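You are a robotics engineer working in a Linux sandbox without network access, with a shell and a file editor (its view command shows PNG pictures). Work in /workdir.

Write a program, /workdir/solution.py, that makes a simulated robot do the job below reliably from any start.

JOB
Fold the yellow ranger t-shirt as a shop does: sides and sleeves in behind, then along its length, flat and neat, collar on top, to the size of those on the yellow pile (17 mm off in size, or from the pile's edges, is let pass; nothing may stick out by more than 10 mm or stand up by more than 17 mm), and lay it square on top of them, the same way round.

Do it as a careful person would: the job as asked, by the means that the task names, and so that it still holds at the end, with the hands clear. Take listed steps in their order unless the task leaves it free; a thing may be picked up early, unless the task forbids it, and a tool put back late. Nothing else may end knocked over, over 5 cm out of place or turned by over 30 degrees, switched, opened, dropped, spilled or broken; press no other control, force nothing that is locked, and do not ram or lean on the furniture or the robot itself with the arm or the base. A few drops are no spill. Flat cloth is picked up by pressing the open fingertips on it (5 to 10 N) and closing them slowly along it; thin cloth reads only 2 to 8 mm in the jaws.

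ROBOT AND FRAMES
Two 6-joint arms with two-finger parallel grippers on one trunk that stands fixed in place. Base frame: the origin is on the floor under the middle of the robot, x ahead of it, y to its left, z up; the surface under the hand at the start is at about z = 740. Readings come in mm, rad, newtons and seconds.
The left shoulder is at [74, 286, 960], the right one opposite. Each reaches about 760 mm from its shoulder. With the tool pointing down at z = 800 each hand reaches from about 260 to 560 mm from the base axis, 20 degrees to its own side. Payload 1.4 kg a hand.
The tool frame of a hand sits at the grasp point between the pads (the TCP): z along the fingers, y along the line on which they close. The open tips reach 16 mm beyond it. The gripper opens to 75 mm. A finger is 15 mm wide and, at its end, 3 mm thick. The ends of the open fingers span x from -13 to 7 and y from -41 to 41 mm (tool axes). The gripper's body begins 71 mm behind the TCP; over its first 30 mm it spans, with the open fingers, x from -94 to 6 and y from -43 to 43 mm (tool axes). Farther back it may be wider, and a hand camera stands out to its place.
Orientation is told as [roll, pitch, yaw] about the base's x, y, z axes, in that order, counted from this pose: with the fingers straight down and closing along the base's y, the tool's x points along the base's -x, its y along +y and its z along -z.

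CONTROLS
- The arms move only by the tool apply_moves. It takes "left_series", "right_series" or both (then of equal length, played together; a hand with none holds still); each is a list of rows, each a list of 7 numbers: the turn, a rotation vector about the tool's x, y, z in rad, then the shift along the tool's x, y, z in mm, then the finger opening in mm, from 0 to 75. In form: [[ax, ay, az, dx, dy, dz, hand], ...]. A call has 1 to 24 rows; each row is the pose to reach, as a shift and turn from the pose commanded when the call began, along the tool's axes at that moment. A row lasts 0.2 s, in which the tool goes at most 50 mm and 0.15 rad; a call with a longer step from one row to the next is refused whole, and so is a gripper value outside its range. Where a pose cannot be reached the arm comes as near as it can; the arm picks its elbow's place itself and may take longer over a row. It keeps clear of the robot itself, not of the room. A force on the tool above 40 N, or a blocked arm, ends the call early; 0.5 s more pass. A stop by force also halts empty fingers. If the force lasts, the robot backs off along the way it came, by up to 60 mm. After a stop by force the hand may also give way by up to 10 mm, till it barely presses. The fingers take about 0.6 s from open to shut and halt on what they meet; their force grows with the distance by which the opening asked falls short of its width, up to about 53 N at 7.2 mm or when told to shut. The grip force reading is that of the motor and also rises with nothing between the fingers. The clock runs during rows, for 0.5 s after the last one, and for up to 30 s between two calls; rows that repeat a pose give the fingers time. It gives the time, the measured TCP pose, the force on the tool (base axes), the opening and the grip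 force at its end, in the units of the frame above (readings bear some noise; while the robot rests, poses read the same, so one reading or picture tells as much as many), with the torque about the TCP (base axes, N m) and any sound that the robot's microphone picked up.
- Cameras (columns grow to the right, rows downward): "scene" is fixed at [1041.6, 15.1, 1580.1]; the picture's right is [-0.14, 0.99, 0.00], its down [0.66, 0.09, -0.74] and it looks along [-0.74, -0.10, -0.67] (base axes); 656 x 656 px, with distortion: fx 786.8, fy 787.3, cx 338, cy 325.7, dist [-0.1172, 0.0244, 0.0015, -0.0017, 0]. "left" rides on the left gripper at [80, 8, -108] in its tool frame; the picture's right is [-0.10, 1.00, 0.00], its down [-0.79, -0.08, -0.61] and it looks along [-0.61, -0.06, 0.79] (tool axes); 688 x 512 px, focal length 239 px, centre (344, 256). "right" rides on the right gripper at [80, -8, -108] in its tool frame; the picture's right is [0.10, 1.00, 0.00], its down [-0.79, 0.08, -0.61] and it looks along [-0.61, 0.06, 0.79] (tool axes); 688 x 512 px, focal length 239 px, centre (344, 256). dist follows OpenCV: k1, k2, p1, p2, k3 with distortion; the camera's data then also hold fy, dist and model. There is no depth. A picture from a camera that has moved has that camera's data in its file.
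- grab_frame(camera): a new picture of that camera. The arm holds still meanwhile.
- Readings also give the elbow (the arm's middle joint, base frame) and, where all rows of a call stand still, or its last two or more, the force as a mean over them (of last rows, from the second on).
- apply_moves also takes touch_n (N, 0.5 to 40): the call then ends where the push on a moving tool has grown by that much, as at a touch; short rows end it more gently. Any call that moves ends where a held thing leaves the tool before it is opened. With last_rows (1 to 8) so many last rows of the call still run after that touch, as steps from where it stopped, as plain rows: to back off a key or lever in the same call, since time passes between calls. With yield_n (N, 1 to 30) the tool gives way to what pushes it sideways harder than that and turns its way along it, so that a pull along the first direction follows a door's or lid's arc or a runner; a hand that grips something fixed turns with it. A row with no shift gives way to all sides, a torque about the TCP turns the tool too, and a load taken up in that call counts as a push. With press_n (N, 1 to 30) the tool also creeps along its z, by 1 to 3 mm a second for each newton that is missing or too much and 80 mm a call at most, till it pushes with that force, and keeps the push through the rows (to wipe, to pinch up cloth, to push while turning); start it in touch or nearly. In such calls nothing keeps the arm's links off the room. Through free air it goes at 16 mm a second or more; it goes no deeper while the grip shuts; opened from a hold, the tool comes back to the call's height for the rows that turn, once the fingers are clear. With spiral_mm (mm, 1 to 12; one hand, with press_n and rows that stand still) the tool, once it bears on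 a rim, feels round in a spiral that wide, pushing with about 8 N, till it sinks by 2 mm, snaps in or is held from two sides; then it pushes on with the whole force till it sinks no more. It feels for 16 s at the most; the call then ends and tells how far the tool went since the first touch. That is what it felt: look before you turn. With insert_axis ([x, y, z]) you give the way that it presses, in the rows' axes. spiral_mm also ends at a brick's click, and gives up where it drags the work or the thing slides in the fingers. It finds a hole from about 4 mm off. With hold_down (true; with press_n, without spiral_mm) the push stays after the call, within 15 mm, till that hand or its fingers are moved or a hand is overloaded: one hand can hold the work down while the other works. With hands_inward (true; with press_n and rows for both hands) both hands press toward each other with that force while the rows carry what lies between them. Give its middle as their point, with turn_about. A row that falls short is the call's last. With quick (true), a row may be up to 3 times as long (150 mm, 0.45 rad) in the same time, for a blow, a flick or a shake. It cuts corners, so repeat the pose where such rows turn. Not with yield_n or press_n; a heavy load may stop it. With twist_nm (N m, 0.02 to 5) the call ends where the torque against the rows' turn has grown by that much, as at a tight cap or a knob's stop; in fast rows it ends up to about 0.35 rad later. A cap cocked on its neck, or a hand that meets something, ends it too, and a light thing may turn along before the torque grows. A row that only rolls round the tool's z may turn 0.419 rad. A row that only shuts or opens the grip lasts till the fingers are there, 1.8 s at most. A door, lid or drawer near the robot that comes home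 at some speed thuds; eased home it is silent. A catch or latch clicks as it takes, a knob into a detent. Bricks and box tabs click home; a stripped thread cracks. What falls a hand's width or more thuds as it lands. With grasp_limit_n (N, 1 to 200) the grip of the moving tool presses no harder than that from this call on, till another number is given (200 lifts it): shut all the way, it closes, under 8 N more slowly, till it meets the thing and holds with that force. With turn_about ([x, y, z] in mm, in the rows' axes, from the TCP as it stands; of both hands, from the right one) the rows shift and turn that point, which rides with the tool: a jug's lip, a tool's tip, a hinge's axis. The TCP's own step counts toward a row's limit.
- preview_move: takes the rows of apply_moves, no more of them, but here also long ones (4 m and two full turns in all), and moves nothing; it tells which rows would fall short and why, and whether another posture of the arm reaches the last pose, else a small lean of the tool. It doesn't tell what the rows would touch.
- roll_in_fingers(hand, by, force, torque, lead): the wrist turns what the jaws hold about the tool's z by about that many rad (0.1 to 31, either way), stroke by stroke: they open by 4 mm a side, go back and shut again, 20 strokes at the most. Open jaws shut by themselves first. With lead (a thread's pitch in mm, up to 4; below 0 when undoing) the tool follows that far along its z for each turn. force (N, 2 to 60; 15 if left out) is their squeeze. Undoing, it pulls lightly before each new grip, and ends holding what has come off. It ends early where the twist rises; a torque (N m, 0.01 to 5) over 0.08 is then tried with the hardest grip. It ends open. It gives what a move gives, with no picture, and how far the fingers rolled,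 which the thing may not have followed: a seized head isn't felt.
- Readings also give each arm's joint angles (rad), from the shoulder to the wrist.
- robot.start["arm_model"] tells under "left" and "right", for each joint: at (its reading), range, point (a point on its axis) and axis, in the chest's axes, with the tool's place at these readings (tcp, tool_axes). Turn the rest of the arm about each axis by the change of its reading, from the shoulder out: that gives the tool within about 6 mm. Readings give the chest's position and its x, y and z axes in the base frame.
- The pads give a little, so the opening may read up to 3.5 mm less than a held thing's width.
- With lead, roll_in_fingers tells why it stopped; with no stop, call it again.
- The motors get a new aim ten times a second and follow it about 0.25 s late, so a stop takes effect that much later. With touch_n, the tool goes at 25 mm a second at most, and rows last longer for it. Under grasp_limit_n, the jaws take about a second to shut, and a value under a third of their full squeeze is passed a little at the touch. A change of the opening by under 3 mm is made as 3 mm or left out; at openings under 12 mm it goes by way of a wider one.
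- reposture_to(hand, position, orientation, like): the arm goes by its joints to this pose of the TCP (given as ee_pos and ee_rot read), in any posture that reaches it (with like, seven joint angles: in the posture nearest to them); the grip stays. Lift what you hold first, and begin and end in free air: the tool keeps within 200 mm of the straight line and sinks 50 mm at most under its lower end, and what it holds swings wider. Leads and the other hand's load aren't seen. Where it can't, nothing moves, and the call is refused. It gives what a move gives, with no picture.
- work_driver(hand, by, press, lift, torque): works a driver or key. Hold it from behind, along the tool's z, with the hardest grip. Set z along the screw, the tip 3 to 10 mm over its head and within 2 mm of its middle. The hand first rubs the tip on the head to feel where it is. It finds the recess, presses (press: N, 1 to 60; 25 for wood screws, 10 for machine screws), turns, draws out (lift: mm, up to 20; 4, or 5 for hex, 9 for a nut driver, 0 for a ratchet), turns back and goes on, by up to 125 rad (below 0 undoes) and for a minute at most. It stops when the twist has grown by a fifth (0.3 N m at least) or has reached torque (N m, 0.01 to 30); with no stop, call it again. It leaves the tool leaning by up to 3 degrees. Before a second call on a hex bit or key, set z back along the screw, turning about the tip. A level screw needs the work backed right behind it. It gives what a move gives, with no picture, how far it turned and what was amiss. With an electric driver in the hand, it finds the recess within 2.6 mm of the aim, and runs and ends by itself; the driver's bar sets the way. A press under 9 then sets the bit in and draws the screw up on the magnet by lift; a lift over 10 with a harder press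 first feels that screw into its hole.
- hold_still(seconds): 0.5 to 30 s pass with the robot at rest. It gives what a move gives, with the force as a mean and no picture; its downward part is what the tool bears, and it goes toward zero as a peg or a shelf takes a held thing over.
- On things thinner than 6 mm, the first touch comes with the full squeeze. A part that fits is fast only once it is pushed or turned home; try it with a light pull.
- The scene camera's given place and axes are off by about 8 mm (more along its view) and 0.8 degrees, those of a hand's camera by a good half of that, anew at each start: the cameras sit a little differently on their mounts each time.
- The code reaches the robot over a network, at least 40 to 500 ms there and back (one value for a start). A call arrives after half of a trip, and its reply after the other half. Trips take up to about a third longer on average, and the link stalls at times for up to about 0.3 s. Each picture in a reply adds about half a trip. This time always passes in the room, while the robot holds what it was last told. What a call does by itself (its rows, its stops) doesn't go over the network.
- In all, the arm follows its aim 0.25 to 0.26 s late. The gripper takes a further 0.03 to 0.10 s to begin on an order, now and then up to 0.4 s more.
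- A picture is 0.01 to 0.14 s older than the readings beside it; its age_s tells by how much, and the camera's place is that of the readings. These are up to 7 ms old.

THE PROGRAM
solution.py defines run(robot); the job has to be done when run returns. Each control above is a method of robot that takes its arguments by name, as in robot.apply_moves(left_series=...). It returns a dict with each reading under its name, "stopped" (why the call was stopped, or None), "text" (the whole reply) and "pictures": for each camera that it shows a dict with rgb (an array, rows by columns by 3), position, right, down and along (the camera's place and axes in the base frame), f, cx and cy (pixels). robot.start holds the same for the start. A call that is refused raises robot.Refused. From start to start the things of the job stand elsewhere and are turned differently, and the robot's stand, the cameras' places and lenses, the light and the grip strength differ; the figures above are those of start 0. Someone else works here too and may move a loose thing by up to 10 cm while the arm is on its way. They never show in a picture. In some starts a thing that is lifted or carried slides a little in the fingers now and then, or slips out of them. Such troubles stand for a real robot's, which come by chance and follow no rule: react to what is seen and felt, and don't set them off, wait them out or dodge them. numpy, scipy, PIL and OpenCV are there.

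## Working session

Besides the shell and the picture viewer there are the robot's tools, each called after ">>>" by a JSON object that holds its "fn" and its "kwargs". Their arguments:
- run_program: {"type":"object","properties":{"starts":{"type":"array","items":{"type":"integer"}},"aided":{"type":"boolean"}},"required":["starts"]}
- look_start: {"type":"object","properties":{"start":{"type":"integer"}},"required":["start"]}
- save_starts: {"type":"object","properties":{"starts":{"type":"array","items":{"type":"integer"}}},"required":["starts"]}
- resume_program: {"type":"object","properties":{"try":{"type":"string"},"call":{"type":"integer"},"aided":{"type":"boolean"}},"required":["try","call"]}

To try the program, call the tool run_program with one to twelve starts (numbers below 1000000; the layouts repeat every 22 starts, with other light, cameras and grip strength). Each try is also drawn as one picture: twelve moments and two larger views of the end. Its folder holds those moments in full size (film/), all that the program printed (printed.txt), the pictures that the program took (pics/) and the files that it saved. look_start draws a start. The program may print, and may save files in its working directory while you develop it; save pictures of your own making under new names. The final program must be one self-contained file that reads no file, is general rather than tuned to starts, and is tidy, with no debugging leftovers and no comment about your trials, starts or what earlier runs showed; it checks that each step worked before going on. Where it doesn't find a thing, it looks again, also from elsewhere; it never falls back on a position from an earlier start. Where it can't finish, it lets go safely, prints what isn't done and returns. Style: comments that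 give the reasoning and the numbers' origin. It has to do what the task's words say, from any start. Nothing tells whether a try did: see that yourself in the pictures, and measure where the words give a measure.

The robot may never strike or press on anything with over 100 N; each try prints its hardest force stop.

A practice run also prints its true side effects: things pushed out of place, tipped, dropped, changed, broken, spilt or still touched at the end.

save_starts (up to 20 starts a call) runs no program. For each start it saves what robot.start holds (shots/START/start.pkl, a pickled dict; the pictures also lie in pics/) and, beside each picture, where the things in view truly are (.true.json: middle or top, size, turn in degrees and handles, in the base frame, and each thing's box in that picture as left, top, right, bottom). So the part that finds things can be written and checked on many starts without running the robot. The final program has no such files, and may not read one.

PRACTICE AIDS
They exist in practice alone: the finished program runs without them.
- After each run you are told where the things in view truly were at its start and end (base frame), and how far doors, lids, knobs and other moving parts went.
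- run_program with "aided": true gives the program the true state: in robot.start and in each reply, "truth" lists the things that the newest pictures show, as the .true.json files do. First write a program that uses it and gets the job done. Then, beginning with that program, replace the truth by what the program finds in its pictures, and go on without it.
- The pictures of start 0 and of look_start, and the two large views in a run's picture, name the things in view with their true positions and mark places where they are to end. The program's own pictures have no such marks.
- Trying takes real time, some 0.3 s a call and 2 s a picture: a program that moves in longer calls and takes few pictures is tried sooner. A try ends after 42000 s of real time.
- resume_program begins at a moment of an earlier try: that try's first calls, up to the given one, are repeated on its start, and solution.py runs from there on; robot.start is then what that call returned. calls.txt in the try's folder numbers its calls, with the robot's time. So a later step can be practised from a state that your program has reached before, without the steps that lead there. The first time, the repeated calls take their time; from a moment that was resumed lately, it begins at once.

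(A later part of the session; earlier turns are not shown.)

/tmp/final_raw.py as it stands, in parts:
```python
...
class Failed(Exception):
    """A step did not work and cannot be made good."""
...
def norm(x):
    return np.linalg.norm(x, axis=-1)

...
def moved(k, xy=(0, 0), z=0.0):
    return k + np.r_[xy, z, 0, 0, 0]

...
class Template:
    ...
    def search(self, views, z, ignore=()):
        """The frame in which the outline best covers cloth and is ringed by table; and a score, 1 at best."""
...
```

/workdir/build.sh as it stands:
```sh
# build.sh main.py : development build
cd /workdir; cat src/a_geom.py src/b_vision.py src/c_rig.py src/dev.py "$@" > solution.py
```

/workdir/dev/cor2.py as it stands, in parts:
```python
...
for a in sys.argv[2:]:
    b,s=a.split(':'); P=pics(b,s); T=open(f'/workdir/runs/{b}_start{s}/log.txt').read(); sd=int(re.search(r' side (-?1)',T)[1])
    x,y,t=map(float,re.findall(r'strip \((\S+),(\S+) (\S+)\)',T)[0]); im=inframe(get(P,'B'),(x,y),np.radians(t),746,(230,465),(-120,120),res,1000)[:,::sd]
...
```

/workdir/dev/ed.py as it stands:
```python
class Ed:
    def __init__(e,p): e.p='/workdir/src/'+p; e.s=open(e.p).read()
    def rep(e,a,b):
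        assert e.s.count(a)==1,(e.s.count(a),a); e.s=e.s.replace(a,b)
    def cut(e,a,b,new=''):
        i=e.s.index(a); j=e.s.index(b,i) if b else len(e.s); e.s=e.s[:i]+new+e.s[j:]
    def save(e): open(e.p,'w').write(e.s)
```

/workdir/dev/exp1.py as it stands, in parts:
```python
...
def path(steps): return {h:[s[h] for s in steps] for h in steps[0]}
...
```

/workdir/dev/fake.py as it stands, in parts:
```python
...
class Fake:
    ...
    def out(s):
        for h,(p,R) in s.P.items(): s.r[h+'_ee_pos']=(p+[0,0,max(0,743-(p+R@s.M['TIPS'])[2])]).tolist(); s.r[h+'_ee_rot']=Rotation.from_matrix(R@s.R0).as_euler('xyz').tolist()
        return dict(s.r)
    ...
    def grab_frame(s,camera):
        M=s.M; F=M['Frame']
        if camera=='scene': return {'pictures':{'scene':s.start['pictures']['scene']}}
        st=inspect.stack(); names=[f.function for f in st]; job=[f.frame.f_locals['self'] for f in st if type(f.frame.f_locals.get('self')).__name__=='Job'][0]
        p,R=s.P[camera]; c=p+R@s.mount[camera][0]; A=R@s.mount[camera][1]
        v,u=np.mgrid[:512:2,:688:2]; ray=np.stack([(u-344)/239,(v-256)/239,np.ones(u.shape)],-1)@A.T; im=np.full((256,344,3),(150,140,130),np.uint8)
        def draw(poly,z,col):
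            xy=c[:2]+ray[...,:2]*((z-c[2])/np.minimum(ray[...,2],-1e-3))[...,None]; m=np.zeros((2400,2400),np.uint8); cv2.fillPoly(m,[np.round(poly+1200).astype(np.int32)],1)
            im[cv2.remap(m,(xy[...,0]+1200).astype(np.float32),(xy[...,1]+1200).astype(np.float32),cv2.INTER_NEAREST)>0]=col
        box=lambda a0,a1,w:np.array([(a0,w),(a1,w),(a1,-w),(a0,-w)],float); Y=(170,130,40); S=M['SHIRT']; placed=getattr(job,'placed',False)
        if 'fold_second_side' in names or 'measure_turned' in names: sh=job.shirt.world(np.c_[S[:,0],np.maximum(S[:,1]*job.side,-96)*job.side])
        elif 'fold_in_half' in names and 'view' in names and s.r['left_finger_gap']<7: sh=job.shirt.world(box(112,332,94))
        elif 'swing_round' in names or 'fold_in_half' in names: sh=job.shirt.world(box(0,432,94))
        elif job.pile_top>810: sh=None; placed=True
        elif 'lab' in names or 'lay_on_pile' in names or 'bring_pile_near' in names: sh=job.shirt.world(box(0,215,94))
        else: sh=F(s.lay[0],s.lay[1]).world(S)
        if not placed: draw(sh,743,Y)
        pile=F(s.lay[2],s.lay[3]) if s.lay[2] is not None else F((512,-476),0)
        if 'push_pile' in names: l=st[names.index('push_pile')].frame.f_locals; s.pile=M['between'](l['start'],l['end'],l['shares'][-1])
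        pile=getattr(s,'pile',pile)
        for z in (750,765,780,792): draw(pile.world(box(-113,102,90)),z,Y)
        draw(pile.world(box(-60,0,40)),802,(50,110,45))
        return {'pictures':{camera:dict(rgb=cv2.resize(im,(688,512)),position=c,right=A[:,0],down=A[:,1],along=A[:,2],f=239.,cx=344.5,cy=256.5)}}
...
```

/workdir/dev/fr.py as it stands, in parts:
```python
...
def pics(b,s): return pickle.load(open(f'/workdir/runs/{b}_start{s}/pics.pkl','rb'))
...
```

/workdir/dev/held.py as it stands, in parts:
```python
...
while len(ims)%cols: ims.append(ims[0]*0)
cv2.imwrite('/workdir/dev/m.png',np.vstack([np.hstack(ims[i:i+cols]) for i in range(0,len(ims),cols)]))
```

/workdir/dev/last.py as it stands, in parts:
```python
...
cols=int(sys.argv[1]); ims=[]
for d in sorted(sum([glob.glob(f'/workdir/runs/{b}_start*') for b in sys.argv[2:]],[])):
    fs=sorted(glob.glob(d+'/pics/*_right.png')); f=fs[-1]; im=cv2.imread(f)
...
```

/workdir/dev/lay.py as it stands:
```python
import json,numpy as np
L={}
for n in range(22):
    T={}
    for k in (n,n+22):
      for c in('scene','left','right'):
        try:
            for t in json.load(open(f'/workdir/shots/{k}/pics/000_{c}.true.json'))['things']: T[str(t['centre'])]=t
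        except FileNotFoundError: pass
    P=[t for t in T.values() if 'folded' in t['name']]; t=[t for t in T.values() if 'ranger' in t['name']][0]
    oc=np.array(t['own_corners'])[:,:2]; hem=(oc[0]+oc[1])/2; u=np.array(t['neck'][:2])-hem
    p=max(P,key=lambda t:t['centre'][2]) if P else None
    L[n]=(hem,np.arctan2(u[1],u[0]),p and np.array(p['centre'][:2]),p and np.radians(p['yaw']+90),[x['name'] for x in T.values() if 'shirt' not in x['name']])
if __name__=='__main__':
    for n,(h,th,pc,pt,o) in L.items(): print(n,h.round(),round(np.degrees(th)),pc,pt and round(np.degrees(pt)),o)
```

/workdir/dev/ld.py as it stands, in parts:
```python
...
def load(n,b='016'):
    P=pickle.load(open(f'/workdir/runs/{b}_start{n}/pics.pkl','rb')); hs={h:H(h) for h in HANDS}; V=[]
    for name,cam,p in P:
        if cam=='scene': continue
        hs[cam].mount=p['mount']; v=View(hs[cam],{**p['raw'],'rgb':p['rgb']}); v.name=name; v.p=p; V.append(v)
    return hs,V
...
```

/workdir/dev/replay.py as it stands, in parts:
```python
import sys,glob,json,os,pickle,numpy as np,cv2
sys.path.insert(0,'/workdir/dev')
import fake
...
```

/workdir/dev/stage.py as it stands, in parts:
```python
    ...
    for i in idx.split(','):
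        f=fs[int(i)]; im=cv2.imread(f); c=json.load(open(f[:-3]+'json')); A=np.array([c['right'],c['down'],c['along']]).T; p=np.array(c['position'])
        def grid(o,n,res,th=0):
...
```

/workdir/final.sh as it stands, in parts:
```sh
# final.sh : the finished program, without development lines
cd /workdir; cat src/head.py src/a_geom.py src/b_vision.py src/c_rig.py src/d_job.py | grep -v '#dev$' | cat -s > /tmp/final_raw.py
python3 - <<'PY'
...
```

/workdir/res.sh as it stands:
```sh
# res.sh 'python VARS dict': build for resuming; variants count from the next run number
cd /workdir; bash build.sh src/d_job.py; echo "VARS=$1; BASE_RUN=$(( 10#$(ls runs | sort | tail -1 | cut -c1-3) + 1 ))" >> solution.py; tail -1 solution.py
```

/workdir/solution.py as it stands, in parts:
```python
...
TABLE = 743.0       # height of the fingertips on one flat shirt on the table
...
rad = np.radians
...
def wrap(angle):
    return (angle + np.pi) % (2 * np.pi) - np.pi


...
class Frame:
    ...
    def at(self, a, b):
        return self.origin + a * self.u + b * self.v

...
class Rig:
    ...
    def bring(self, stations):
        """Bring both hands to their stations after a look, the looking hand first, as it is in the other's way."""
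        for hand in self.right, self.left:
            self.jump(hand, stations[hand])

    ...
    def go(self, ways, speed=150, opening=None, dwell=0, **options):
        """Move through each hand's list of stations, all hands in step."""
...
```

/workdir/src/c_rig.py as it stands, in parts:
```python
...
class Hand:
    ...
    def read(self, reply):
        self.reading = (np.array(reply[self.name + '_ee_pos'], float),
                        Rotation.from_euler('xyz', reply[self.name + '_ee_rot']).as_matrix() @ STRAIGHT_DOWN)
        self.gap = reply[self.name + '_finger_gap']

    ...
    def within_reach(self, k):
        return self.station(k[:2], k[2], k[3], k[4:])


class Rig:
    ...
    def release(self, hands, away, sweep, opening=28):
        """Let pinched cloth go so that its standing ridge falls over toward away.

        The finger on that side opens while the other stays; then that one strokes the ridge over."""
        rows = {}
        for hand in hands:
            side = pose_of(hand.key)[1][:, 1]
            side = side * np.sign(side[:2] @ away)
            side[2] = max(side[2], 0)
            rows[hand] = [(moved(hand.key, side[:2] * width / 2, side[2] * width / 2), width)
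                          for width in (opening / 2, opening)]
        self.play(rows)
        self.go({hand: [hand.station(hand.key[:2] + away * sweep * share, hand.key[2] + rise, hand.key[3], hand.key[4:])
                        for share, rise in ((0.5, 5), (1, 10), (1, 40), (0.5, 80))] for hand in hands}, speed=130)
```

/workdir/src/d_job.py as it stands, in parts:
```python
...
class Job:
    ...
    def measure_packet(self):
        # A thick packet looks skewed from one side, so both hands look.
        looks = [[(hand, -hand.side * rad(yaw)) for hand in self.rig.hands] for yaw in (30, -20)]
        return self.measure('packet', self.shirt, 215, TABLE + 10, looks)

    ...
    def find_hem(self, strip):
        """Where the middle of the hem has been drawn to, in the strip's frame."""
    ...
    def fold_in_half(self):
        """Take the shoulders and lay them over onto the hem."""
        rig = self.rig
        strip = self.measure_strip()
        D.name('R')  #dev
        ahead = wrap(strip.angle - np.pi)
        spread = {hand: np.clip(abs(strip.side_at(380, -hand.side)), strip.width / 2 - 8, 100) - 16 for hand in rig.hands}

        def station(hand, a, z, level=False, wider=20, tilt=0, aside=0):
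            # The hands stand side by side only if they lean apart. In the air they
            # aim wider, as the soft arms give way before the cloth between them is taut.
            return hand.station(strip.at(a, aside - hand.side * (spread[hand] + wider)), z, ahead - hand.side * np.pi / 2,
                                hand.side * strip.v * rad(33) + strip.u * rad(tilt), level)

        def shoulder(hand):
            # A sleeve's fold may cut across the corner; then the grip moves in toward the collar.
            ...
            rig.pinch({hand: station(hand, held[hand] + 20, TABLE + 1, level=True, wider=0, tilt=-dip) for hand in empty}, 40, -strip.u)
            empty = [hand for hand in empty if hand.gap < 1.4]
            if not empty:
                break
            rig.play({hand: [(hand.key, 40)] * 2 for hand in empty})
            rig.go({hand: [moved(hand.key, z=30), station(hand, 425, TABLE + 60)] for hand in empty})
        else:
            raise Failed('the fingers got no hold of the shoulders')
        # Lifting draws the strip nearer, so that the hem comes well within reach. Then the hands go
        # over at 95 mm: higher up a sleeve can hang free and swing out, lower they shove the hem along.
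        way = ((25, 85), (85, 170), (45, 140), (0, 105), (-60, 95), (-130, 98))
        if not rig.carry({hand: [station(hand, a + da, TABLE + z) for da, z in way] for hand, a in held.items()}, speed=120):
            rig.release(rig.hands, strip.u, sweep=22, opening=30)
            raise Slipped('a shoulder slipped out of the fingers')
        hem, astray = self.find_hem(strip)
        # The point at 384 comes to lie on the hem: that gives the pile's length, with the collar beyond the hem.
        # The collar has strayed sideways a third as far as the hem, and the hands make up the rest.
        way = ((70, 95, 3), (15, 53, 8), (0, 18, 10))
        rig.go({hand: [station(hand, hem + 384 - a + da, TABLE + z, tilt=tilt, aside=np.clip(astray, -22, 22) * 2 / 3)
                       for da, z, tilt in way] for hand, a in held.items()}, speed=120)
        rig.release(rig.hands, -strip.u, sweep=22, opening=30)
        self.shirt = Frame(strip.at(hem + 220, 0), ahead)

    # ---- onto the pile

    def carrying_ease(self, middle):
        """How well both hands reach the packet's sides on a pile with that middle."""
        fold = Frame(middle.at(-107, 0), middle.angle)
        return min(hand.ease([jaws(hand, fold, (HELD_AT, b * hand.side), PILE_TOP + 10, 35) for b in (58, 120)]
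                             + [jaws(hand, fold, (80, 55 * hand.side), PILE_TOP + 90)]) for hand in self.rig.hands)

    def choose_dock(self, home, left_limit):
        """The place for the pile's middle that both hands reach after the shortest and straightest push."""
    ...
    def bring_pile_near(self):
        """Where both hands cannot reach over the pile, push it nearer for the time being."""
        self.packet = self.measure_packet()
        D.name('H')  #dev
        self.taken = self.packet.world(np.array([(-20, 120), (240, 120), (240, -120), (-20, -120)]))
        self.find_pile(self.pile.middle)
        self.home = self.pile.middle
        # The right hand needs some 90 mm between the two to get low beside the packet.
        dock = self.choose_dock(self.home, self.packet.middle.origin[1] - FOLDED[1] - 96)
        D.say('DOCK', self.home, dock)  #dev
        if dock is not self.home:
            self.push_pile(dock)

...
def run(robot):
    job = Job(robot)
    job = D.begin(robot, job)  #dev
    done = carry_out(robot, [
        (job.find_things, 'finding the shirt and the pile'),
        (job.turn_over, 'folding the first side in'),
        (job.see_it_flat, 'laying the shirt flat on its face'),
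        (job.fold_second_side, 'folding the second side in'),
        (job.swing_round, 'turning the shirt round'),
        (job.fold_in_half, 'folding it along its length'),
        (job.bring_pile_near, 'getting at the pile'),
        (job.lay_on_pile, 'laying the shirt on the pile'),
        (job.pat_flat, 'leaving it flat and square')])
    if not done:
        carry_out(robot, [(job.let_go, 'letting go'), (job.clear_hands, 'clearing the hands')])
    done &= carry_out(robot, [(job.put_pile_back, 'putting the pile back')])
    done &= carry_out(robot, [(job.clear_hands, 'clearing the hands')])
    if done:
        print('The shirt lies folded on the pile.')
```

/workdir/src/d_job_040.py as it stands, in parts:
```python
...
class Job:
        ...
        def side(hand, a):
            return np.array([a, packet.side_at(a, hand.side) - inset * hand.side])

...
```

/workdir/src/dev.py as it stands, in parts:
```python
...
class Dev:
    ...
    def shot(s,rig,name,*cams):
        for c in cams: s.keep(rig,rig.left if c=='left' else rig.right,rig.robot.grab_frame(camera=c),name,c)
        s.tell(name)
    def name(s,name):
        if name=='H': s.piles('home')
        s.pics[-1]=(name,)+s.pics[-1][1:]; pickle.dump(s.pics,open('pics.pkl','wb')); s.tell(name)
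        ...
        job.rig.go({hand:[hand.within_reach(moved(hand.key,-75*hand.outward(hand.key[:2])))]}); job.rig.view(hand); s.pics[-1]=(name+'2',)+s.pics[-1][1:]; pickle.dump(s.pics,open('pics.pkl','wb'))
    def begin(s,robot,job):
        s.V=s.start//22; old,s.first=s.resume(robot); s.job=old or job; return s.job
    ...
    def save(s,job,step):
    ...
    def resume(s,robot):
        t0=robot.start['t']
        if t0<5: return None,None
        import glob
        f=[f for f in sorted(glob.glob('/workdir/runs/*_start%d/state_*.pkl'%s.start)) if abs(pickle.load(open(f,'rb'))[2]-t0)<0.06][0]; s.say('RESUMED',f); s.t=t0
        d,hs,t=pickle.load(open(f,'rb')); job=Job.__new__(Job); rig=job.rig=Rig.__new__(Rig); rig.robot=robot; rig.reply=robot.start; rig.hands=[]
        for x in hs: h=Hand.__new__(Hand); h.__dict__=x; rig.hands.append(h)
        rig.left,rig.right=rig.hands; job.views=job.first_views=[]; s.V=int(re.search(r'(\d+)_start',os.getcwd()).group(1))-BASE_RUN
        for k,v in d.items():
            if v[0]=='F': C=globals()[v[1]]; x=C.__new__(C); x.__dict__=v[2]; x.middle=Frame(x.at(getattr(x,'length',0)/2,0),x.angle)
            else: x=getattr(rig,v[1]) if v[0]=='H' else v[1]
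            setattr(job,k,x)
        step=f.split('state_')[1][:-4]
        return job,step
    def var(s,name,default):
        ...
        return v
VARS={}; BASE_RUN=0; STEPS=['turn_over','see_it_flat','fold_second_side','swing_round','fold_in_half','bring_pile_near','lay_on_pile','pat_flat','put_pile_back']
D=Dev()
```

```bash
cd /workdir && for s in 6145 6312; do cp /tmp/rep_start$s/state_fold_in_half.pkl runs/048_start$s/; python3 -c "
import pickle; print(pickle.load(open('runs/048_start$s/state_fold_in_half.pkl','rb'))[2])"; done; grep -E "^(7[0-6]) " runs/048_start6145/calls.txt;  grep -E "^(8[89]|9[0-3]) " runs/048_start6312/calls.txt
cat > /tmp/e2.py <<'EOF'
import sys; sys.path.insert(0,'/workdir/dev')
from ed import Ed
e=Ed('dev.py')
e.rep("rig.reply=robot.start; rig.hands=[]","rig.reply=robot.start; rig.hands=[]; rig.slips=0")
e.rep("    def name(s,name):","    def extra(s,rig,name):\n        if VARS.get('SH'): s.shot(rig,name,'scene','left','right')\n    def name(s,name):")
e.save()
e=Ed('d_job.py')
e.rep("""        # Lifting draws the strip nearer""","""        D.extra(rig, 'pinched')  #dev
        # Lifting draws the strip nearer""")
e.rep("""        hem, astray = self.find_hem(strip)
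""","""        hem, astray = self.find_hem(strip)
        D.extra(rig, 'over')  #dev
""")
e.rep("""        rig.release(rig.hands, -strip.u, sweep=22, opening=30)
        self.shirt =""","""        D.extra(rig, 'down')  #dev
        rig.release(rig.hands, -strip.u, sweep=22, opening=30)
        D.extra(rig, 'free')  #dev
        self.shirt =""")
e.rep("""        D.name('H')  #dev
""","""        D.name('H')  #dev
        if VARS.get('STOP') == 'H': raise Failed('stop')  #dev
""")
e.save()
e=Ed('c_rig.py')
e.rep("""            rows[hand] = [(moved(hand.key, side[:2] * width / 2, side[2] * width / 2), width)
                          for width in (opening / 2, opening)]
""","""            opened = hand.within_reach(moved(hand.key, side[:2] * opening / 2, side[2] * opening / 2))
            rows[hand] = [((hand.key + opened) / 2, opening / 2), (opened, opening)]
""")
e.save()
EOF
python3 /tmp/e2.py; bash res.sh "{'STOP':'H','SH':1}"
```

```text
122.1
129.4
70 116.5 s apply_moves
71 120.7 s apply_moves
72 122.1 s apply_moves
73 123.9 s reposture_to
74 125.4 s reposture_to
75 127.1 s apply_moves
76 127.4 s grab_frame
88 124.2 s apply_moves
89 128.1 s apply_moves
90 129.4 s apply_moves
91 130.9 s reposture_to
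92 132.2 s reposture_to
93 133.7 s apply_moves
VARS={'STOP':'H','SH':1}; BASE_RUN=53
```

>>> {"fn": "resume_program", "kwargs": {"try": "048_start6145", "call": 72, "aided": true}}

```text
start 6145: the program crashed; ended at 122 s after 0 calls; force stops 0; side effects: none; picture: runs/054_start6145/film.png
truly, at the start (base frame, mm): yellow ranger t-shirt middle [519.0, -52.0, 742.0], its own corners (two of the hem, then the upper outer ends) [[252.0, 50.0, 742.0], [338.0, -272.0, 742.0], [694.0, -266.0, 743.0], [565.0, 222.0, 743.0]], the middle of its top edge [715.0, 0.0, 742.0], 100% lying open; folded yellow t-shirt middle [412.0, -484.0, 792.0], turned -102.0 degrees; folded yellow t-shirt middle [421.0, -495.0, 771.0], turned -101.0 degrees; folded yellow t-shirt middle [416.0, -487.0, 750.0], turned -103.0 degrees
truly, at the end (base frame, mm): yellow ranger t-shirt middle [454.0, 23.0, 747.0], its own corners (two of the hem, then the upper outer ends) [[682.0, 54.0, 749.0], [674.0, -21.0, 756.0], [358.0, 80.0, 757.0], [337.0, -37.0, 745.0]], the middle of its top edge [251.0, 23.0, 742.0], 53% lying open
Traceback (most recent call last):
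  File "solution.py", line 1453, in run
    job = Job(robot)
  File "solution.py", line 840, in __init__
    self.rig = Rig(robot)
               ~~~^^^^^^^
  File "solution.py", line 528, in __init__
    self.left, self.right = self.hands = [Hand(name, robot.start) for name in HANDS]
                                          ~~~~^^^^^^^^^^^^^^^^^^^
  File "solution.py", line 453, in __init__
    place, axes = camera_pose(start['pictures'][name])
                              ~~~~~~~~~~~~~~~~~^^^^^^
KeyError: 'left'
```

```bash
cd /workdir && cat > /tmp/e3.py <<'EOF'
import sys; sys.path.insert(0,'/workdir/dev')
from ed import Ed
e=Ed('dev.py')
e.rep("    def begin(s,robot,job):","    def patch(s,robot):\n        if robot.start['t']>5: robot.start['pictures']=pickle.load(open('/workdir/shots/0/start.pkl','rb'))['pictures']\n    def begin(s,robot,job):")
e.save()
e=Ed('d_job.py')
e.rep("""    job = Job(robot)
""","""    D.patch(robot)  #dev
    job = Job(robot)
""")
e.save()
EOF
python3 /tmp/e3.py; bash res.sh "{'STOP':'H','SH':1}"
```

```text
VARS={'STOP':'H','SH':1}; BASE_RUN=55
```

>>> {"fn": "resume_program", "kwargs": {"try": "048_start6145", "call": 72, "aided": true}}

```text
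start 6145: the program ran to its end; ended at 171 s after 40 calls; force stops 0; side effects: none; picture: runs/055_start6145/film.png
truly, at the start (base frame, mm): yellow ranger t-shirt middle [519.0, -52.0, 742.0], its own corners (two of the hem, then the upper outer ends) [[252.0, 50.0, 742.0], [338.0, -272.0, 742.0], [694.0, -266.0, 743.0], [565.0, 222.0, 743.0]], the middle of its top edge [715.0, 0.0, 742.0], 100% lying open; folded yellow t-shirt middle [412.0, -484.0, 792.0], turned -102.0 degrees; folded yellow t-shirt middle [421.0, -495.0, 771.0], turned -101.0 degrees; folded yellow t-shirt middle [416.0, -487.0, 750.0], turned -103.0 degrees
truly, at the end (base frame, mm): yellow ranger t-shirt middle [472.0, 33.0, 753.0], its own corners (two of the hem, then the upper outer ends) [[533.0, 69.0, 748.0], [528.0, -7.0, 750.0], [521.0, 70.0, 748.0], [525.0, -12.0, 757.0]], the middle of its top edge [599.0, 38.0, 742.0], 31% lying open; folded yellow t-shirt middle [412.0, -484.0, 792.0], turned -102.0 degrees; folded yellow t-shirt middle [421.0, -495.0, 771.0], turned -101.0 degrees; folded yellow t-shirt middle [416.0, -487.0, 750.0], turned -103.0 degrees
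Not done: getting at the pile, laying the shirt on the pile, leaving it flat and square. Reason: stop.
```

```bash
cd /workdir; cut -c1-210 runs/055_start6145/log.txt | head -60; cat > dev/xs.py <<'EOF'
import sys,pickle,numpy as np,cv2
# xs.py run_start ... : the extra shots of the half fold
rows=[]
for a in sys.argv[1:]:
    P=pickle.load(open(f'/workdir/runs/{a}/pics.pkl','rb'))
    for cam,box in (('scene',None),('right',(100,340,200,520)),('left',(100,340,170,490))):
        r=[]
        for n in ('pinched','over','down','free'):
            p=[p for m,c,p in P if m==n and c==cam][-1]; im=p['rgb'][...,::-1]
            if box is None:
                A=np.array([p['right'],p['down'],p['along']]); q=A@(np.array([{'pinched':300,'over':480}.get(n,520),35,770])-p['position']); x,y=int(q[0]/q[2]*p['f']+p['cx']),int(q[1]/q[2]*p['f']+p['cy']); y=min(y,656-105); o=cv2.resize(im[y-105:y+105,x-140:x+140],(320,240),interpolation=cv2.INTER_CUBIC)
            else: o=im[box[0]:box[1],box[2]:box[3]].copy()
            cv2.putText(o,a[:3]+' '+n+' '+cam,(3,12),0,0.45,(0,0,255),1); r.append(o)
        rows.append(np.hstack(r))
cv2.imwrite('/workdir/dev/m.png',np.vstack(rows))
EOF
python3 dev/xs.py 055_start6145
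```

```text
  0.0 w  28 RESUMED /workdir/runs/048_start6145/state_fold_in_half.pkl
122.1 w  28 STATE fold_in_half
123.9 w  30 park/jump | l 302,429,1003 e 2,-1,-7 F 3,0,0 g 12.6  
125.5 w  31 measure/jump | r 349,9,1032 e 2,3,0 F 1,-1,0 g 13.1  
127.1 w  32 measure_strip/measure | r 347,6,1031 e 0,0,-2 F -1,-2,-2 g 74.9  
127.1 w  34 strip (688,21 178.6) 436 x 182 [(96, -98), (93, -92), (87, -87)]
127.1 w  34 TRUE R top 769.0 c [454,23,747] own [[682,54,749],[674,-21,756],[358,80,757],[337,-37,745]] neck [251,23,742] hd -1.5 sides [441,196,428,124] cor [[240,-30],[679,-76],[682,120],[254,94]] pile None
129.6 w  36 bring/jump | r 262,-59,799 e 1,0,-4 F 3,3,-1 g 74.9  
131.3 w  37 bring/jump | l 268,124,802 e 2,2,-1 F 6,-2,-2 g 12.6  
131.3 w  38 edge left 416.7666015625 66.63580973978526
131.3 w  40 edge right 414.0068359375 68.59063443507752
133.8 w  46 fold_in_half/pinch | l 287,97,759 e 2,-1,3 F -1,2,4 g 39.6 | r 288,-38,758 e 3,0,2 F -2,-2,3 g 40.0  
134.8 w  62 fold_in_half/pinch | l 285,96,748 e 1,-2,3 F -1,1,2 g 39.6 | r 286,-36,749 e 4,2,3 F 0,-2,3 g 40.0  
136.3 w  82 fold_in_half/pinch | l 287,97,743 e 3,-1,-3 F -2,0,7 g 39.4 | r 288,-36,745 e 6,2,-1 F -1,-2,12 g 40.0  
138.5 w 121 fold_in_half/pinch | l 311,89,743 e 7,-8,-2 F -5,1,10 g 5.2 | r 311,-29,746 e 9,9,0 F -6,-1,7 g 3.8  
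139.8 w 147 fold_in_half/pinch | l 303,89,762 e -2,6,-20 F 0,2,-4 g 5.0 | r 305,-33,759 e 0,-9,-23 F 1,-2,-3 g 3.8  
139.8 w 147 PINCH left op 40 gap 5.0
139.8 w 147 PINCH right op 40 gap 3.8
139.8 w 176 TRUE pinched top 781.0 c [454,22,748] own [[678,54,748],[669,-21,756],[358,76,764],[338,-39,747]] neck [274,19,765] hd -2.7 sides [409,196,378,152] cor [[267,-37],[675,-76],[678,120],[300,112]] pile
146.1 w 265 fold_in_half/carry | l 436,106,845 e 0,-8,4 F -7,-1,-1 g 5.0 | r 438,-53,847 e 4,8,6 F -8,-1,1 g 3.8  
146.1 w 283 TRUE halfH top 865.0 c [424,28,773] own [[532,68,749],[525,-7,756],[469,58,793],[449,-21,805]] neck [419,21,852] hd -0.3 sides [189,196,179,191] cor [[342,-63],[531,-62],[531,134],[352,128]] pile ('
146.1 w 283 drawn [-23.112225237971867, -19.621547107593138] 151.3668861727825 [np.float64(111.17049921048044), np.float64(84.05262560799756)]
146.1 w 313 TRUE over top 865.0 c [424,28,773] own [[532,68,749],[525,-7,756],[469,58,793],[449,-21,805]] neck [419,21,852] hd -0.3 sides [189,196,179,191] cor [[342,-63],[531,-62],[531,134],[352,128]] pile ('[
151.3 w 374 insist/fold_in_half | l 544,111,769 e 3,-9,8 F -9,0,0 g 5.0 | r 542,-48,776 e 8,7,15 F -7,-1,2 g 3.8  
151.3 w 418 TRUE down top 789.0 c [469,31,754] own [[533,69,746],[528,-8,746],[522,69,747],[524,-12,750]] neck [523,26,777] hd 1.0 sides [162,180,173,195] cor [[380,-64],[542,-54],[544,126],[371,131]] pile ('[4
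154.2 w 453 fold_in_half/release | l 557,114,767 e 2,-5,6 F -11,2,1 g 30.4 | r 550,-52,767 e 2,2,6 F 5,2,1 g 29.5  
155.9 w 478 fold_in_half/release | l 569,116,835 e 3,-3,-6 F 11,-1,0 g 30.4 | r 564,-55,838 e 4,0,-3 F 11,4,0 g 29.5  
155.9 w 483 TRUE free top 782.0 c [472,33,753] own [[533,69,748],[528,-7,750],[521,70,748],[525,-12,757]] neck [599,38,742] hd 2.0 sides [203,174,212,195] cor [[380,-64],[583,-45],[583,129],[371,131]] pile ('[4
155.9 w 483 STATE bring_pile_near
159.2 w 484 park/jump | r 307,-430,1002 e 7,0,-8 F 4,0,1 g 29.5  
160.8 w 485 measure/jump | l 363,70,1052 e 2,-3,2 F 4,-2,4 g 30.4  
162.4 w 487 measure_packet/measure | l 361,71,1052 e 1,-2,1 F 0,1,0 g 75.1  
164.7 w 489 park/jump | l 303,430,1009 e 3,0,-1 F 4,2,3 g 75.1  
166.4 w 491 measure/jump | r 352,-45,1045 e 0,-2,1 F -2,-2,-3 g 29.5  
168.1 w 492 measure_packet/measure | r 351,-45,1044 e 0,-1,0 F -1,-1,-1 g 75.1  
168.1 w 494 each [(368,30 4.0) 228 x 197, (368,31 1.2) 228 x 193]
168.1 w 494 packet (368,30 3.0) 228 x 195 [(99, -99), (99, -99), (91, -86)]
168.1 w 494 PILE home (416,-487 -13.0) (7, -7, 2) (-5, 2, 1)
168.1 w 494 TRUE H top 782.0 c [472,33,753] own [[533,69,748],[528,-7,750],[521,70,748],[525,-12,757]] neck [599,38,742] hd 2.0 sides [203,174,212,195] cor [[380,-64],[583,-45],[583,129],[371,131]] pile ('[412,
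168.1 w 494 Traceback (most recent call last):
  File "solution.py", line 1446, in carry_out
    insist(step)
    ~~~~~~^^^^^^
  File "solution.py", line 1435, in insist
    return step()
  File "solution.py", line 1307, in bring_pile_near
    if VARS.get('STOP') == 'H': raise Failed('stop')  #dev
                                ^^^^^^^^^^^^^^^^^^^^
<run_path>.Failed: stop

170.3 w 495 park/jump | r 307,-430,1008 e 7,0,-2 F 5,-1,2 g 75.1  
170.3 w 495 STATE put_pile_back
170.3 w 495 PILE end (416,-487 -13.0) (7, -7, 2) (-5, 2, 1)
```

View /workdir/dev/m.png

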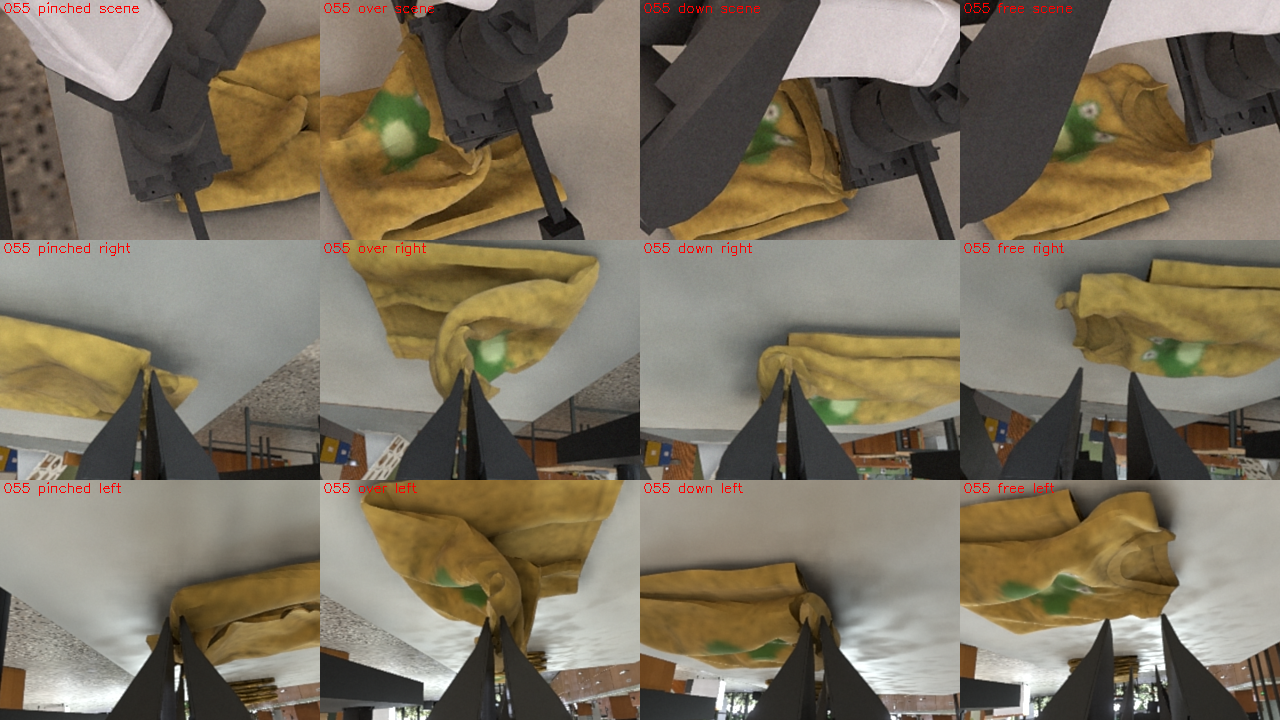

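```bash
cd /workdir && for b in $(ls runs | cut -c1-3 | sort -u | tail -32); do d=$(ls -d runs/${b}_start* | head -1); echo "$b n=$(ls -d runs/${b}_start* | wc -l) $(grep -h '^VARS=' $d/solution.py | tail -1 | cut -c1-150) | $(grep -o 'wider=[0-9a-zA-Z]*' $d/solution.py | tr '\n' ' ')"; done
```

```text
023 n=1 VARS={'T':[(45,60,165,240,0,1)],'Q':[('twist',6)]}; BASE_RUN=23 | wider=0 wider=20 wider=wider wider=wider 
024 n=12 VARS={'H':[(28,22,170,50,120,18,25,20,5,12,4),(28,22,170,50,140,16,35,20,0,12,8),(28,22,190,50,150,18,35,25,8,12,6)],'T':[(45,60,175,200,44,0),(45,45, | wider=0 wider=20 wider=wider wider=wider 
025 n=1 VARS={'P':[[(160,98,0,-1,35,2,60),(0,0,1,0,20,2,70)]]}; BASE_RUN=25 | wider=0 wider=20 wider=wider wider=wider 
026 n=12 VARS={'T':[(45,55,90,190,200,38,.5),(45,55,70,190,200,38,.5),(45,50,100,190,200,38,.25)]}; BASE_RUN=26 | wider=0 wider=20 wider=20 wider=wider wider=wider 
027 n=12 VARS={'T':[(38,55,68,120,0.4,42),(70,50,62,120,0.4,42),(110,44,56,120,0.4,42)]}; BASE_RUN=27 | wider=0 wider=20 wider=20 wider=wider wider=wider 
028 n=12 VARS={'T':[(58,72,20,1,25),(72,80,20,1,25),(60,72,60,0.7,25)],'H':[(32,16,170,85,130,18,10,22,4,12,12),(32,16,170,85,130,18,10,22,4,12,20)]}; BASE_RUN | wider=0 wider=20 wider=20 wider=wider wider=wider 
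029 n=6 VARS={'P':[(15,60,75),(35,60,75),(35,150,30)]} | wider=0 wider=20 wider=20 wider=wider wider=wider 
030 n=2 VARS={}; BASE_RUN=0; STEPS=['turn_over','fold_second_side','swing_round','fold_in_half','lay_on_pile','square_up'] | wider=0 wider=20 wider=20 wider=wider wider=wider 
031 n=6 VARS={'P':[(12,7),(18,10)]} | wider=0 wider=20 wider=20 wider=wider wider=wider 
032 n=5 VARS={}; BASE_RUN=0; STEPS=['turn_over','fold_second_side','swing_round','fold_in_half','lay_on_pile','square_up'] | wider=0 wider=20 wider=20 wider=wider wider=wider 
033 n=7 VARS={}; BASE_RUN=0; STEPS=['turn_over','fold_second_side','swing_round','fold_in_half','bring_pile_near','lay_on_pile','square_up','put_pile_back'] | wider=0 wider=20 wider=20 wider=wider wider=wider 
034 n=1 VARS={}; BASE_RUN=34 | wider=0 wider=20 wider=20 wider=wider wider=wider 
035 n=1 VARS={'T':[(42,32,10,10,2),(30,20,10,10,8)]}; BASE_RUN=35 | wider=0 wider=20 wider=20 wider=wider wider=wider 
036 n=1 VARS={}; BASE_RUN=36 | wider=0 wider=20 wider=20 wider=wider wider=wider 
037 n=12 VARS={}; BASE_RUN=37 | wider=0 wider=20 wider=20 wider=wider wider=wider 
038 n=1 VARS={}; BASE_RUN=38 | wider=0 wider=20 wider=20 wider=wider wider=wider 
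039 n=1 VARS={'T':[(90,32,10,4,4),(150,32,10,4,12)]}; BASE_RUN=39 | wider=0 wider=20 wider=20 wider=wider wider=wider 
040 n=1 VARS={'T':[(90,32,10,4,4),(150,32,10,4,12)]}; BASE_RUN=39 | wider=0 wider=20 wider=20 wider=wider wider=wider 
041 n=12 VARS={'T':[(34,32,95,45,225,10,3,0,10,0),(34,32,95,45,225,10,3,0,10,1),(34,32,85,35,225,10,6,0,20,0)]}; BASE_RUN=41 | wider=0 wider=20 wider=20 wider=wider wider=wider 
042 n=12 VARS={}; BASE_RUN=0; STEPS=['turn_over','fold_second_side','swing_round','fold_in_half','bring_pile_near','lay_on_pile','square_up','put_pile_back'] | wider=0 wider=20 wider=20 wider=wider wider=wider 
043 n=12 VARS={}; BASE_RUN=0; STEPS=['turn_over','fold_second_side','swing_round','fold_in_half','bring_pile_near','lay_on_pile','square_up','put_pile_back'] | wider=0 wider=20 wider=20 wider=wider wider=wider 
044 n=12 VARS={'REDO':[(24,32,45),(24,32,45),(-1,32,45)]}; BASE_RUN=44 | wider=20 wider=0 
045 n=12 VARS={'LOW':[60,76,92]}; BASE_RUN=45 | wider=20 wider=0 
046 n=12 VARS={}; BASE_RUN=0; STEPS=['turn_over','fold_second_side','swing_round','fold_in_half','bring_pile_near','lay_on_pile','pat_flat','put_pile_back'] | wider=20 wider=0 
047 n=12 VARS={'K':[(1,0),(0,1),(1,1)],'STOP':'B'} | wider=20 wider=0 
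048 n=12  | wider=20 wider=0 
049 n=1  | 
050 n=1  | 
051 n=1  | 
052 n=1  | 
054 n=1 VARS={'STOP':'H','SH':1}; BASE_RUN=53 | wider=20 wider=0 
055 n=1 VARS={'STOP':'H','SH':1}; BASE_RUN=55 | wider=20 wider=0 
```

```bash
cd /workdir && cat > dev/sp.py <<'EOF'
import sys,glob,re,numpy as np
# sp.py BATCH... : spread of the hands in the half fold against the packet's true top
R=[]
for b in sys.argv[1:]:
  for d in sorted(glob.glob(f'/workdir/runs/{b}_start*')):
    try: T=open(d+'/log.txt').read(); H=T[T.index('STATE fold_in_half'):]; top=float(re.search(r'TRUE H top (\S+)',H)[1])
    except Exception: continue
    H=H[:H.index('TRUE H')]; L=[(m[1],np.array(eval(m[2])),np.array(eval(m[3])),np.array(eval(m[4])),float(m[5]),np.array(eval(m[6])),np.array(eval(m[7])),np.array(eval(m[8])),float(m[9])) for m in re.finditer(r'w *\d+ (\S+) \| l (\S+) e (\S+) F (\S+) g (\S+) \| r (\S+) e (\S+) F (\S+) g (\S+)',H)]
    P=[l for l in L if 'pinch' in l[0]]; i=[k for k,l in enumerate(L) if 'release' in l[0]]
    if len(P)<5 or not i: continue
    dn=L[i[0]-1]; ov=L[i[0]-2]; sp=lambda l:np.linalg.norm((l[1]-l[5])[:2]); side=re.search(r' side (-?1)',T); pat=re.findall(r'TRUE pat top (\S+)',T); Rt=re.search(r'TRUE R top (\S+)',H)
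    e=re.findall(r'edge (?:left|right) (\S+)',H)
    print(b,d[-4:],'s',side and side[1].rjust(2),'touch %3d shut %3d over %3d down %3d  d %3d'%(sp(P[2]),sp(P[3]),sp(ov),sp(dn),sp(dn)-sp(P[2])),'Fy %3d %3d'%(dn[3][1],dn[7][1]),'g',dn[4],dn[8],'n',len(P)//5,'edge',*[x[:3] for x in e[:2]],'R',Rt and Rt[1][:3],'H',int(top),'pat',pat and pat[-1][:3])
    R.append((sp(dn)-sp(P[2]),top,sp(P[2]),float(pat[-1]) if pat else np.nan))
R=np.array(R); print(np.corrcoef(R[:,:3].T).round(2))
EOF
python3 dev/sp.py 041 043 044 046
```

```text
041 4832 s  1 touch 149 shut 136 over 178 down 176  d  27 Fy  -2   0 g 3.5 3.9 n 1 edge -5. -0. R 762 H 777 pat 830
041 4843 s -1 touch 149 shut 136 over 182 down 180  d  30 Fy   0   1 g 1.7 3.9 n 1 edge -4. -1. R 765 H 784 pat 831
041 4883 s -1 touch 154 shut 139 over 183 down 181  d  27 Fy   2  -1 g 3.5 3.8 n 1 edge -4. -0. R 766 H 785 pat 824
041 4896 s -1 touch 154 shut 142 over 183 down 181  d  27 Fy  -1   5 g 3.6 4.2 n 1 edge -23 -4. R 766 H 795 pat 812
041 4917 s  1 touch 141 shut 129 over 167 down 164  d  22 Fy  -1   3 g 4.0 3.1 n 1 edge -14 Non R 771 H 779 pat 836
041 4932 s  1 touch 149 shut 134 over 180 down 179  d  30 Fy   0   3 g 1.7 3.5 n 1 edge -4. Non R 767 H 781 pat 836
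041 4959 s -1 touch 150 shut 137 over 174 down 173  d  23 Fy   0  -2 g 3.4 4.2 n 1 edge -2. -4. R 769 H 782 pat 826
041 4979 s  1 touch 144 shut 133 over 178 down 173  d  29 Fy   1   1 g 3.8 3.4 n 1 edge -0. 4.0 R 767 H 788 pat 833
041 5007 s  1 touch 144 shut 132 over 167 down 169  d  25 Fy  -1  -2 g 3.6 4.4 n 1 edge -7. 5.4 R 768 H 783 pat 833
041 5032 s  1 touch 140 shut 129 over 179 down 176  d  36 Fy   1  -1 g 1.9 2.4 n 1 edge Non 0.9 R 771 H 796 pat 834
041 5046 s  1 touch 138 shut 127 over 173 down 171  d  33 Fy   1  -4 g 3.2 3.4 n 1 edge -13 -2. R 777 H 781 pat 837
041 5066 s -1 touch 147 shut 132 over 175 down 174  d  27 Fy  -1   0 g 3.4 3.6 n 1 edge 1.2 -3. R 763 H 779 pat 831
043 5369 s  1 touch 148 shut 148 over 177 down 174  d  26 Fy   0   2 g 4.4 3.7 n 1 edge -13 2.9 R 776 H 777 pat 839
043 5393 s -1 touch 155 shut 146 over 179 down 176  d  20 Fy   0  -3 g 3.1 3.4 n 1 edge -7. -4. R 765 H 785 pat 836
043 5416 s  1 touch 142 shut 140 over 173 down 172  d  30 Fy   0  -2 g 3.0 2.1 n 1 edge -7. Non R 772 H 777 pat 834
043 5440 s -1 touch 155 shut 153 over 187 down 187  d  31 Fy   0  -2 g 1.8 2.7 n 1 edge -3. 0.3 R 766 H 777 pat 833
043 5489 s  1 touch 147 shut 139 over 180 down 177  d  30 Fy   0   1 g 3.9 3.1 n 1 edge -8. 2.1 R 773 H 787 pat 841
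043 5514 s  1 touch 149 shut 142 over 187 down 184  d  35 Fy  -1  -2 g 2.4 3.4 n 1 edge -20 0.0 R 763 H 784 pat 834
043 5561 s  1 touch 152 shut 146 over 183 down 181  d  29 Fy   0  -2 g 2.2 3.1 n 1 edge -8. -3. R 763 H 776 pat 832
043 5585 s -1 touch 153 shut 136 over 180 down 181  d  28 Fy  -1  -1 g 3.7 4.2 n 1 edge 8.3 -2. R 764 H 780 pat 836
043 5609 s -1 touch 154 shut 149 over 181 down 180  d  26 Fy   2  -2 g 2.2 2.9 n 1 edge -6. -4. R 765 H 780 pat 836
044 5610 s  1 touch 143 shut 131 over 175 down 167  d  24 Fy   0  -4 g 3.7 3.7 n 1 edge 3.0 -13 R 768 H 785 pat 832
044 5615 s -1 touch 154 shut 139 over 182 down 180  d  25 Fy   1  -3 g 3.6 3.4 n 1 edge -6. 1.3 R 764 H 780 pat 834
044 5622 s -1 touch 151 shut 138 over 178 down 175  d  24 Fy   0  -2 g 2.2 3.5 n 1 edge -9. -1. R 766 H 780 pat 832
044 5625 s  1 touch 144 shut 149 over 174 down 171  d  26 Fy   0  -4 g 4.4 2.8 n 1 edge -23 1.3 R 774 H 780 pat 828
044 5641 s -1 touch 153 shut 140 over 184 down 183  d  29 Fy   0   0 g 2.8 3.8 n 1 edge -1. 0.4 R 763 H 781 pat 835
044 5651 s -1 touch 152 shut 139 over 181 down 178  d  25 Fy   1  -3 g 3.2 4.2 n 1 edge 1.7 -9. R 767 H 777 pat 833
044 5652 s  1 touch 145 shut 136 over 176 down 175  d  30 Fy   1  -3 g 3.4 2.8 n 1 edge -10 4.3 R 776 H 780 pat 833
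044 5653 s -1 touch 150 shut 137 over 177 down 176  d  25 Fy   1  -1 g 3.5 4.0 n 1 edge 0.1 1.3 R 766 H 783 pat 833
044 5657 s -1 touch 153 shut 138 over 180 down 174  d  21 Fy  -2   1 g 3.5 3.2 n 1 edge -6. -7. R 765 H 778 pat 832
044 5661 s  1 touch 162 shut 160 over 190 down 187  d  25 Fy   1   0 g 4.5 1.8 n 1 edge -8. 0.2 R 760 H 784 pat 831
044 5668 s  1 touch 149 shut 135 over 179 down 178  d  29 Fy  -1  -3 g 3.1 3.2 n 1 edge -5. 5.2 R 763 H 773 pat 831
046 5742 s  1 touch 137 shut 138 over 169 down 166  d  28 Fy  -1  -4 g 3.6 3.1 n 1 edge 429 420 R 771 H 775 pat 835
046 5765 s  1 touch 141 shut 128 over 164 down 161  d  20 Fy  -1   2 g 3.6 3.6 n 1 edge 422 427 R 763 H 774 pat 838
046 5788 s  1 touch 149 shut 138 over 179 down 176  d  26 Fy   0  -4 g 3.5 4.3 n 1 edge 423 420 R 766 H 778 pat 832
046 5813 s -1 touch 146 shut 130 over 174 down 175  d  29 Fy  -2  -2 g 3.1 3.7 n 1 edge 426 424 R 764 H 773 pat 831
046 5837 s  1 touch 135 shut 120 over 173 down 169  d  34 Fy   2  -2 g 0.0 3.6 n 1 edge 412 433 R 763 H 794 pat 843
046 5864 s -1 touch 152 shut 139 over 183 down 181  d  29 Fy  -1  -3 g 2.0 4.0 n 1 edge 418 420 R 766 H 775 pat 832
046 5887 s  1 touch 140 shut 127 over 163 down 160  d  20 Fy  -1  -1 g 3.6 4.5 n 1 edge 414 431 R 765 H 785 pat 841
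046 5910 s  1 touch 139 shut 125 over 165 down 164  d  25 Fy  -1  -2 g 3.0 3.0 n 1 edge 416 431 R 764 H 778 pat 836
046 5933 s  1 touch 135 shut 120 over 173 down 165  d  30 Fy   0  -4 g 2.4 4.0 n 1 edge 411 416 R 771 H 777 pat 833
046 5959 s -1 touch 137 shut 124 over 167 down 165  d  28 Fy   1  -2 g 3.2 3.8 n 1 edge 426 413 R 788 H 795 pat 849
046 5982 s  1 touch 151 shut 140 over 184 down 181  d  30 Fy   0  -2 g 3.5 3.5 n 1 edge 417 434 R 769 H 776 pat 831
046 6005 s -1 touch 140 shut 129 over 167 down 165  d  24 Fy  -2  -2 g 3.2 3.6 n 1 edge 425 424 R 767 H 775 pat 830
[[ 1.    0.23 -0.19]
 [ 0.23  1.   -0.13]
 [-0.19 -0.13  1.  ]]
```

```bash
cd /workdir && cat > /tmp/e4.py <<'EOF'
import sys; sys.path.insert(0,'/workdir/dev')
from ed import Ed
e=Ed('d_job.py')
e.rep("""    # ---- onto the pile
""","""    def smooth_out(self):
        \"\"\"Stroke the upper half outward from its middle with both hands, which draws its wrinkles out.\"\"\"
        rig, packet = self.rig, self.measure_packet()
        D.name('H0')  #dev
        strokes, opening, low, end = D.var('SM', 0)  #dev

        def station(hand, a, b, z):
            return hand.station(packet.at(a, hand.side * b), TABLE + z, packet.angle - hand.side * np.pi / 2,
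                                -hand.side * packet.v * rad(42))

        rig.bring({hand: station(hand, strokes[0], 60, 70) for hand in rig.hands})
        for a in strokes:
            rig.go({hand: [station(hand, a, 28, 55)] for hand in rig.hands}, opening=opening)
            rig.go({hand: [station(hand, a, b, z) for b, z in ((30, 15), (40, low), (end, low))] for hand in rig.hands}, speed=80)
            rig.go({hand: [station(hand, a, b, z) for b, z in ((end + 8, 25), (end, 60))] for hand in rig.hands})

    # ---- onto the pile
""")
e.rep("""        (job.bring_pile_near, 'getting""","""        (job.smooth_out, 'smoothing it'),
        (job.bring_pile_near, 'getting""")
e.rep("""        def station(hand, a, z, level=False, wider=20, tilt=0, aside=0):""","""        def station(hand, a, z, level=False, wider=W, tilt=0, aside=0):""")
e.rep("""        ahead = wrap(strip.angle - np.pi)
""","""        ahead = wrap(strip.angle - np.pi)
        W = D.var('W', 20)  #dev
""")
e.save()
e=Ed('dev.py')
e.rep("'fold_in_half','bring_pile_near'","'fold_in_half','smooth_out','bring_pile_near'")
e.save()
e=Ed('../dev/fake.py')
e.rep("elif 'lab' in names or","elif 'smooth_out' in names or")
e.save()
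EOF
python3 /tmp/e4.py; bash build.sh src/d_job.py; echo "VARS={'STOP':'H','SM':[((128,),45,-4,85),((128,),45,-12,85),((140,95),20,-6,85)],'W':[20,8]}" >> solution.py; timeout 500 python3 dev/fake.py 0 1 2 2>&1 | tail; grep -A8 smooth /tmp/dry_start0/log.txt | cut -c1-170 | tail -22
```

```text
Not done: getting at the pile, laying the shirt on the pile, leaving it flat and square. Reason: stop.
-- 0 t 145 ['37. l -0.08 s [601.  30. 782.] [ 5. 28.  2.]', 'Faip']
Not done: getting at the pile, laying the shirt on the pile, leaving it flat and square. Reason: stop.
-- 1 t 145 ['Faip']
Not done: getting at the pile, laying the shirt on the pile, leaving it flat and square. Reason: stop.
-- 2 t 145 ['Faip']
118.7 w   3 STATE smooth_out
120.2 w   3 park/jump | r 300,-430,1010 e 0,0,0 F 0,0,0 g 30.0  
121.7 w   3 measure/jump | l 371,89,1047 e 0,0,0 F 0,1,0 g 30.0  
122.9 w   3 measure_packet/measure | l 371,89,1047 e 0,0,0 F 0,1,0 g 75.0  
124.4 w   3 park/jump | l 300,430,1010 e 0,0,0 F 0,1,0 g 75.0  
125.9 w   3 measure/jump | r 374,-27,1044 e 0,0,0 F 0,0,0 g 30.0  
127.1 w   3 measure_packet/measure | r 374,-27,1044 e 0,0,0 F 0,0,0 g 75.0  
127.1 w   3 each [(338,53 -4.0) 210 x 185, (339,47 -4.0) 210 x 185]
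127.1 w   3 packet (339,50 -4.0) 210 x 191 [(95, -95), (95, -95), (96, -95)]
--
131.3 w   3 insist/smooth_out | l 468,69,798 e 0,0,0 F 0,1,0 g 45.0 | r 464,13,798 e 0,0,0 F 0,0,0 g 45.0  
133.5 w   3 insist/smooth_out | l 472,126,742 e 0,0,3 F 0,1,0 g 45.0 | r 460,-43,742 e 0,0,3 F 0,0,0 g 45.0  
134.9 w   3 insist/smooth_out | l 472,126,803 e 0,0,0 F 0,1,0 g 45.0 | r 460,-43,803 e 0,0,0 F 0,0,0 g 45.0  
134.9 w   3 STATE bring_pile_near
136.4 w   3 park/jump | r 300,-430,1010 e 0,0,0 F 0,0,0 g 45.0  
137.9 w   3 measure/jump | l 371,89,1047 e 0,0,0 F 0,1,0 g 45.0  
139.1 w   3 measure_packet/measure | l 371,89,1047 e 0,0,0 F 0,1,0 g 75.0  
140.6 w   3 park/jump | l 300,430,1010 e 0,0,0 F 0,1,0 g 75.0  
142.1 w   3 measure/jump | r 374,-27,1044 e 0,0,0 F 0,0,0 g 45.0  
143.3 w   3 measure_packet/measure | r 374,-27,1044 e 0,0,0 F 0,0,0 g 75.0  
143.3 w   3 each [(338,53 -4.0) 210 x 185, (339,47 -4.0) 210 x 185]
```

```bash
cd /workdir && cat > /tmp/e5.py <<'EOF'
import sys; sys.path.insert(0,'/workdir/dev')
from ed import Ed
e=Ed('d_job.py')
e.rep("packet.v * rad(42))","packet.v * rad(38))")
e.rep("station(hand, a, 28, 55)","station(hand, a, 35, 55)")
e.rep("((30, 15), (40, low), (end, low))","((35, 18), (43, low), (end, low))")
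e.save()
EOF
python3 /tmp/e5.py; bash build.sh src/d_job.py; echo "VARS={'STOP':'H','SM':[((128,),45,-4,85),((128,),45,-12,85),((140,95),20,-6,85)],'W':[20,8]}" >> solution.py; timeout 500 python3 dev/fake.py 2 2>&1 | tail -1
```

```text
-- 2 t 144 ['Faip']
```

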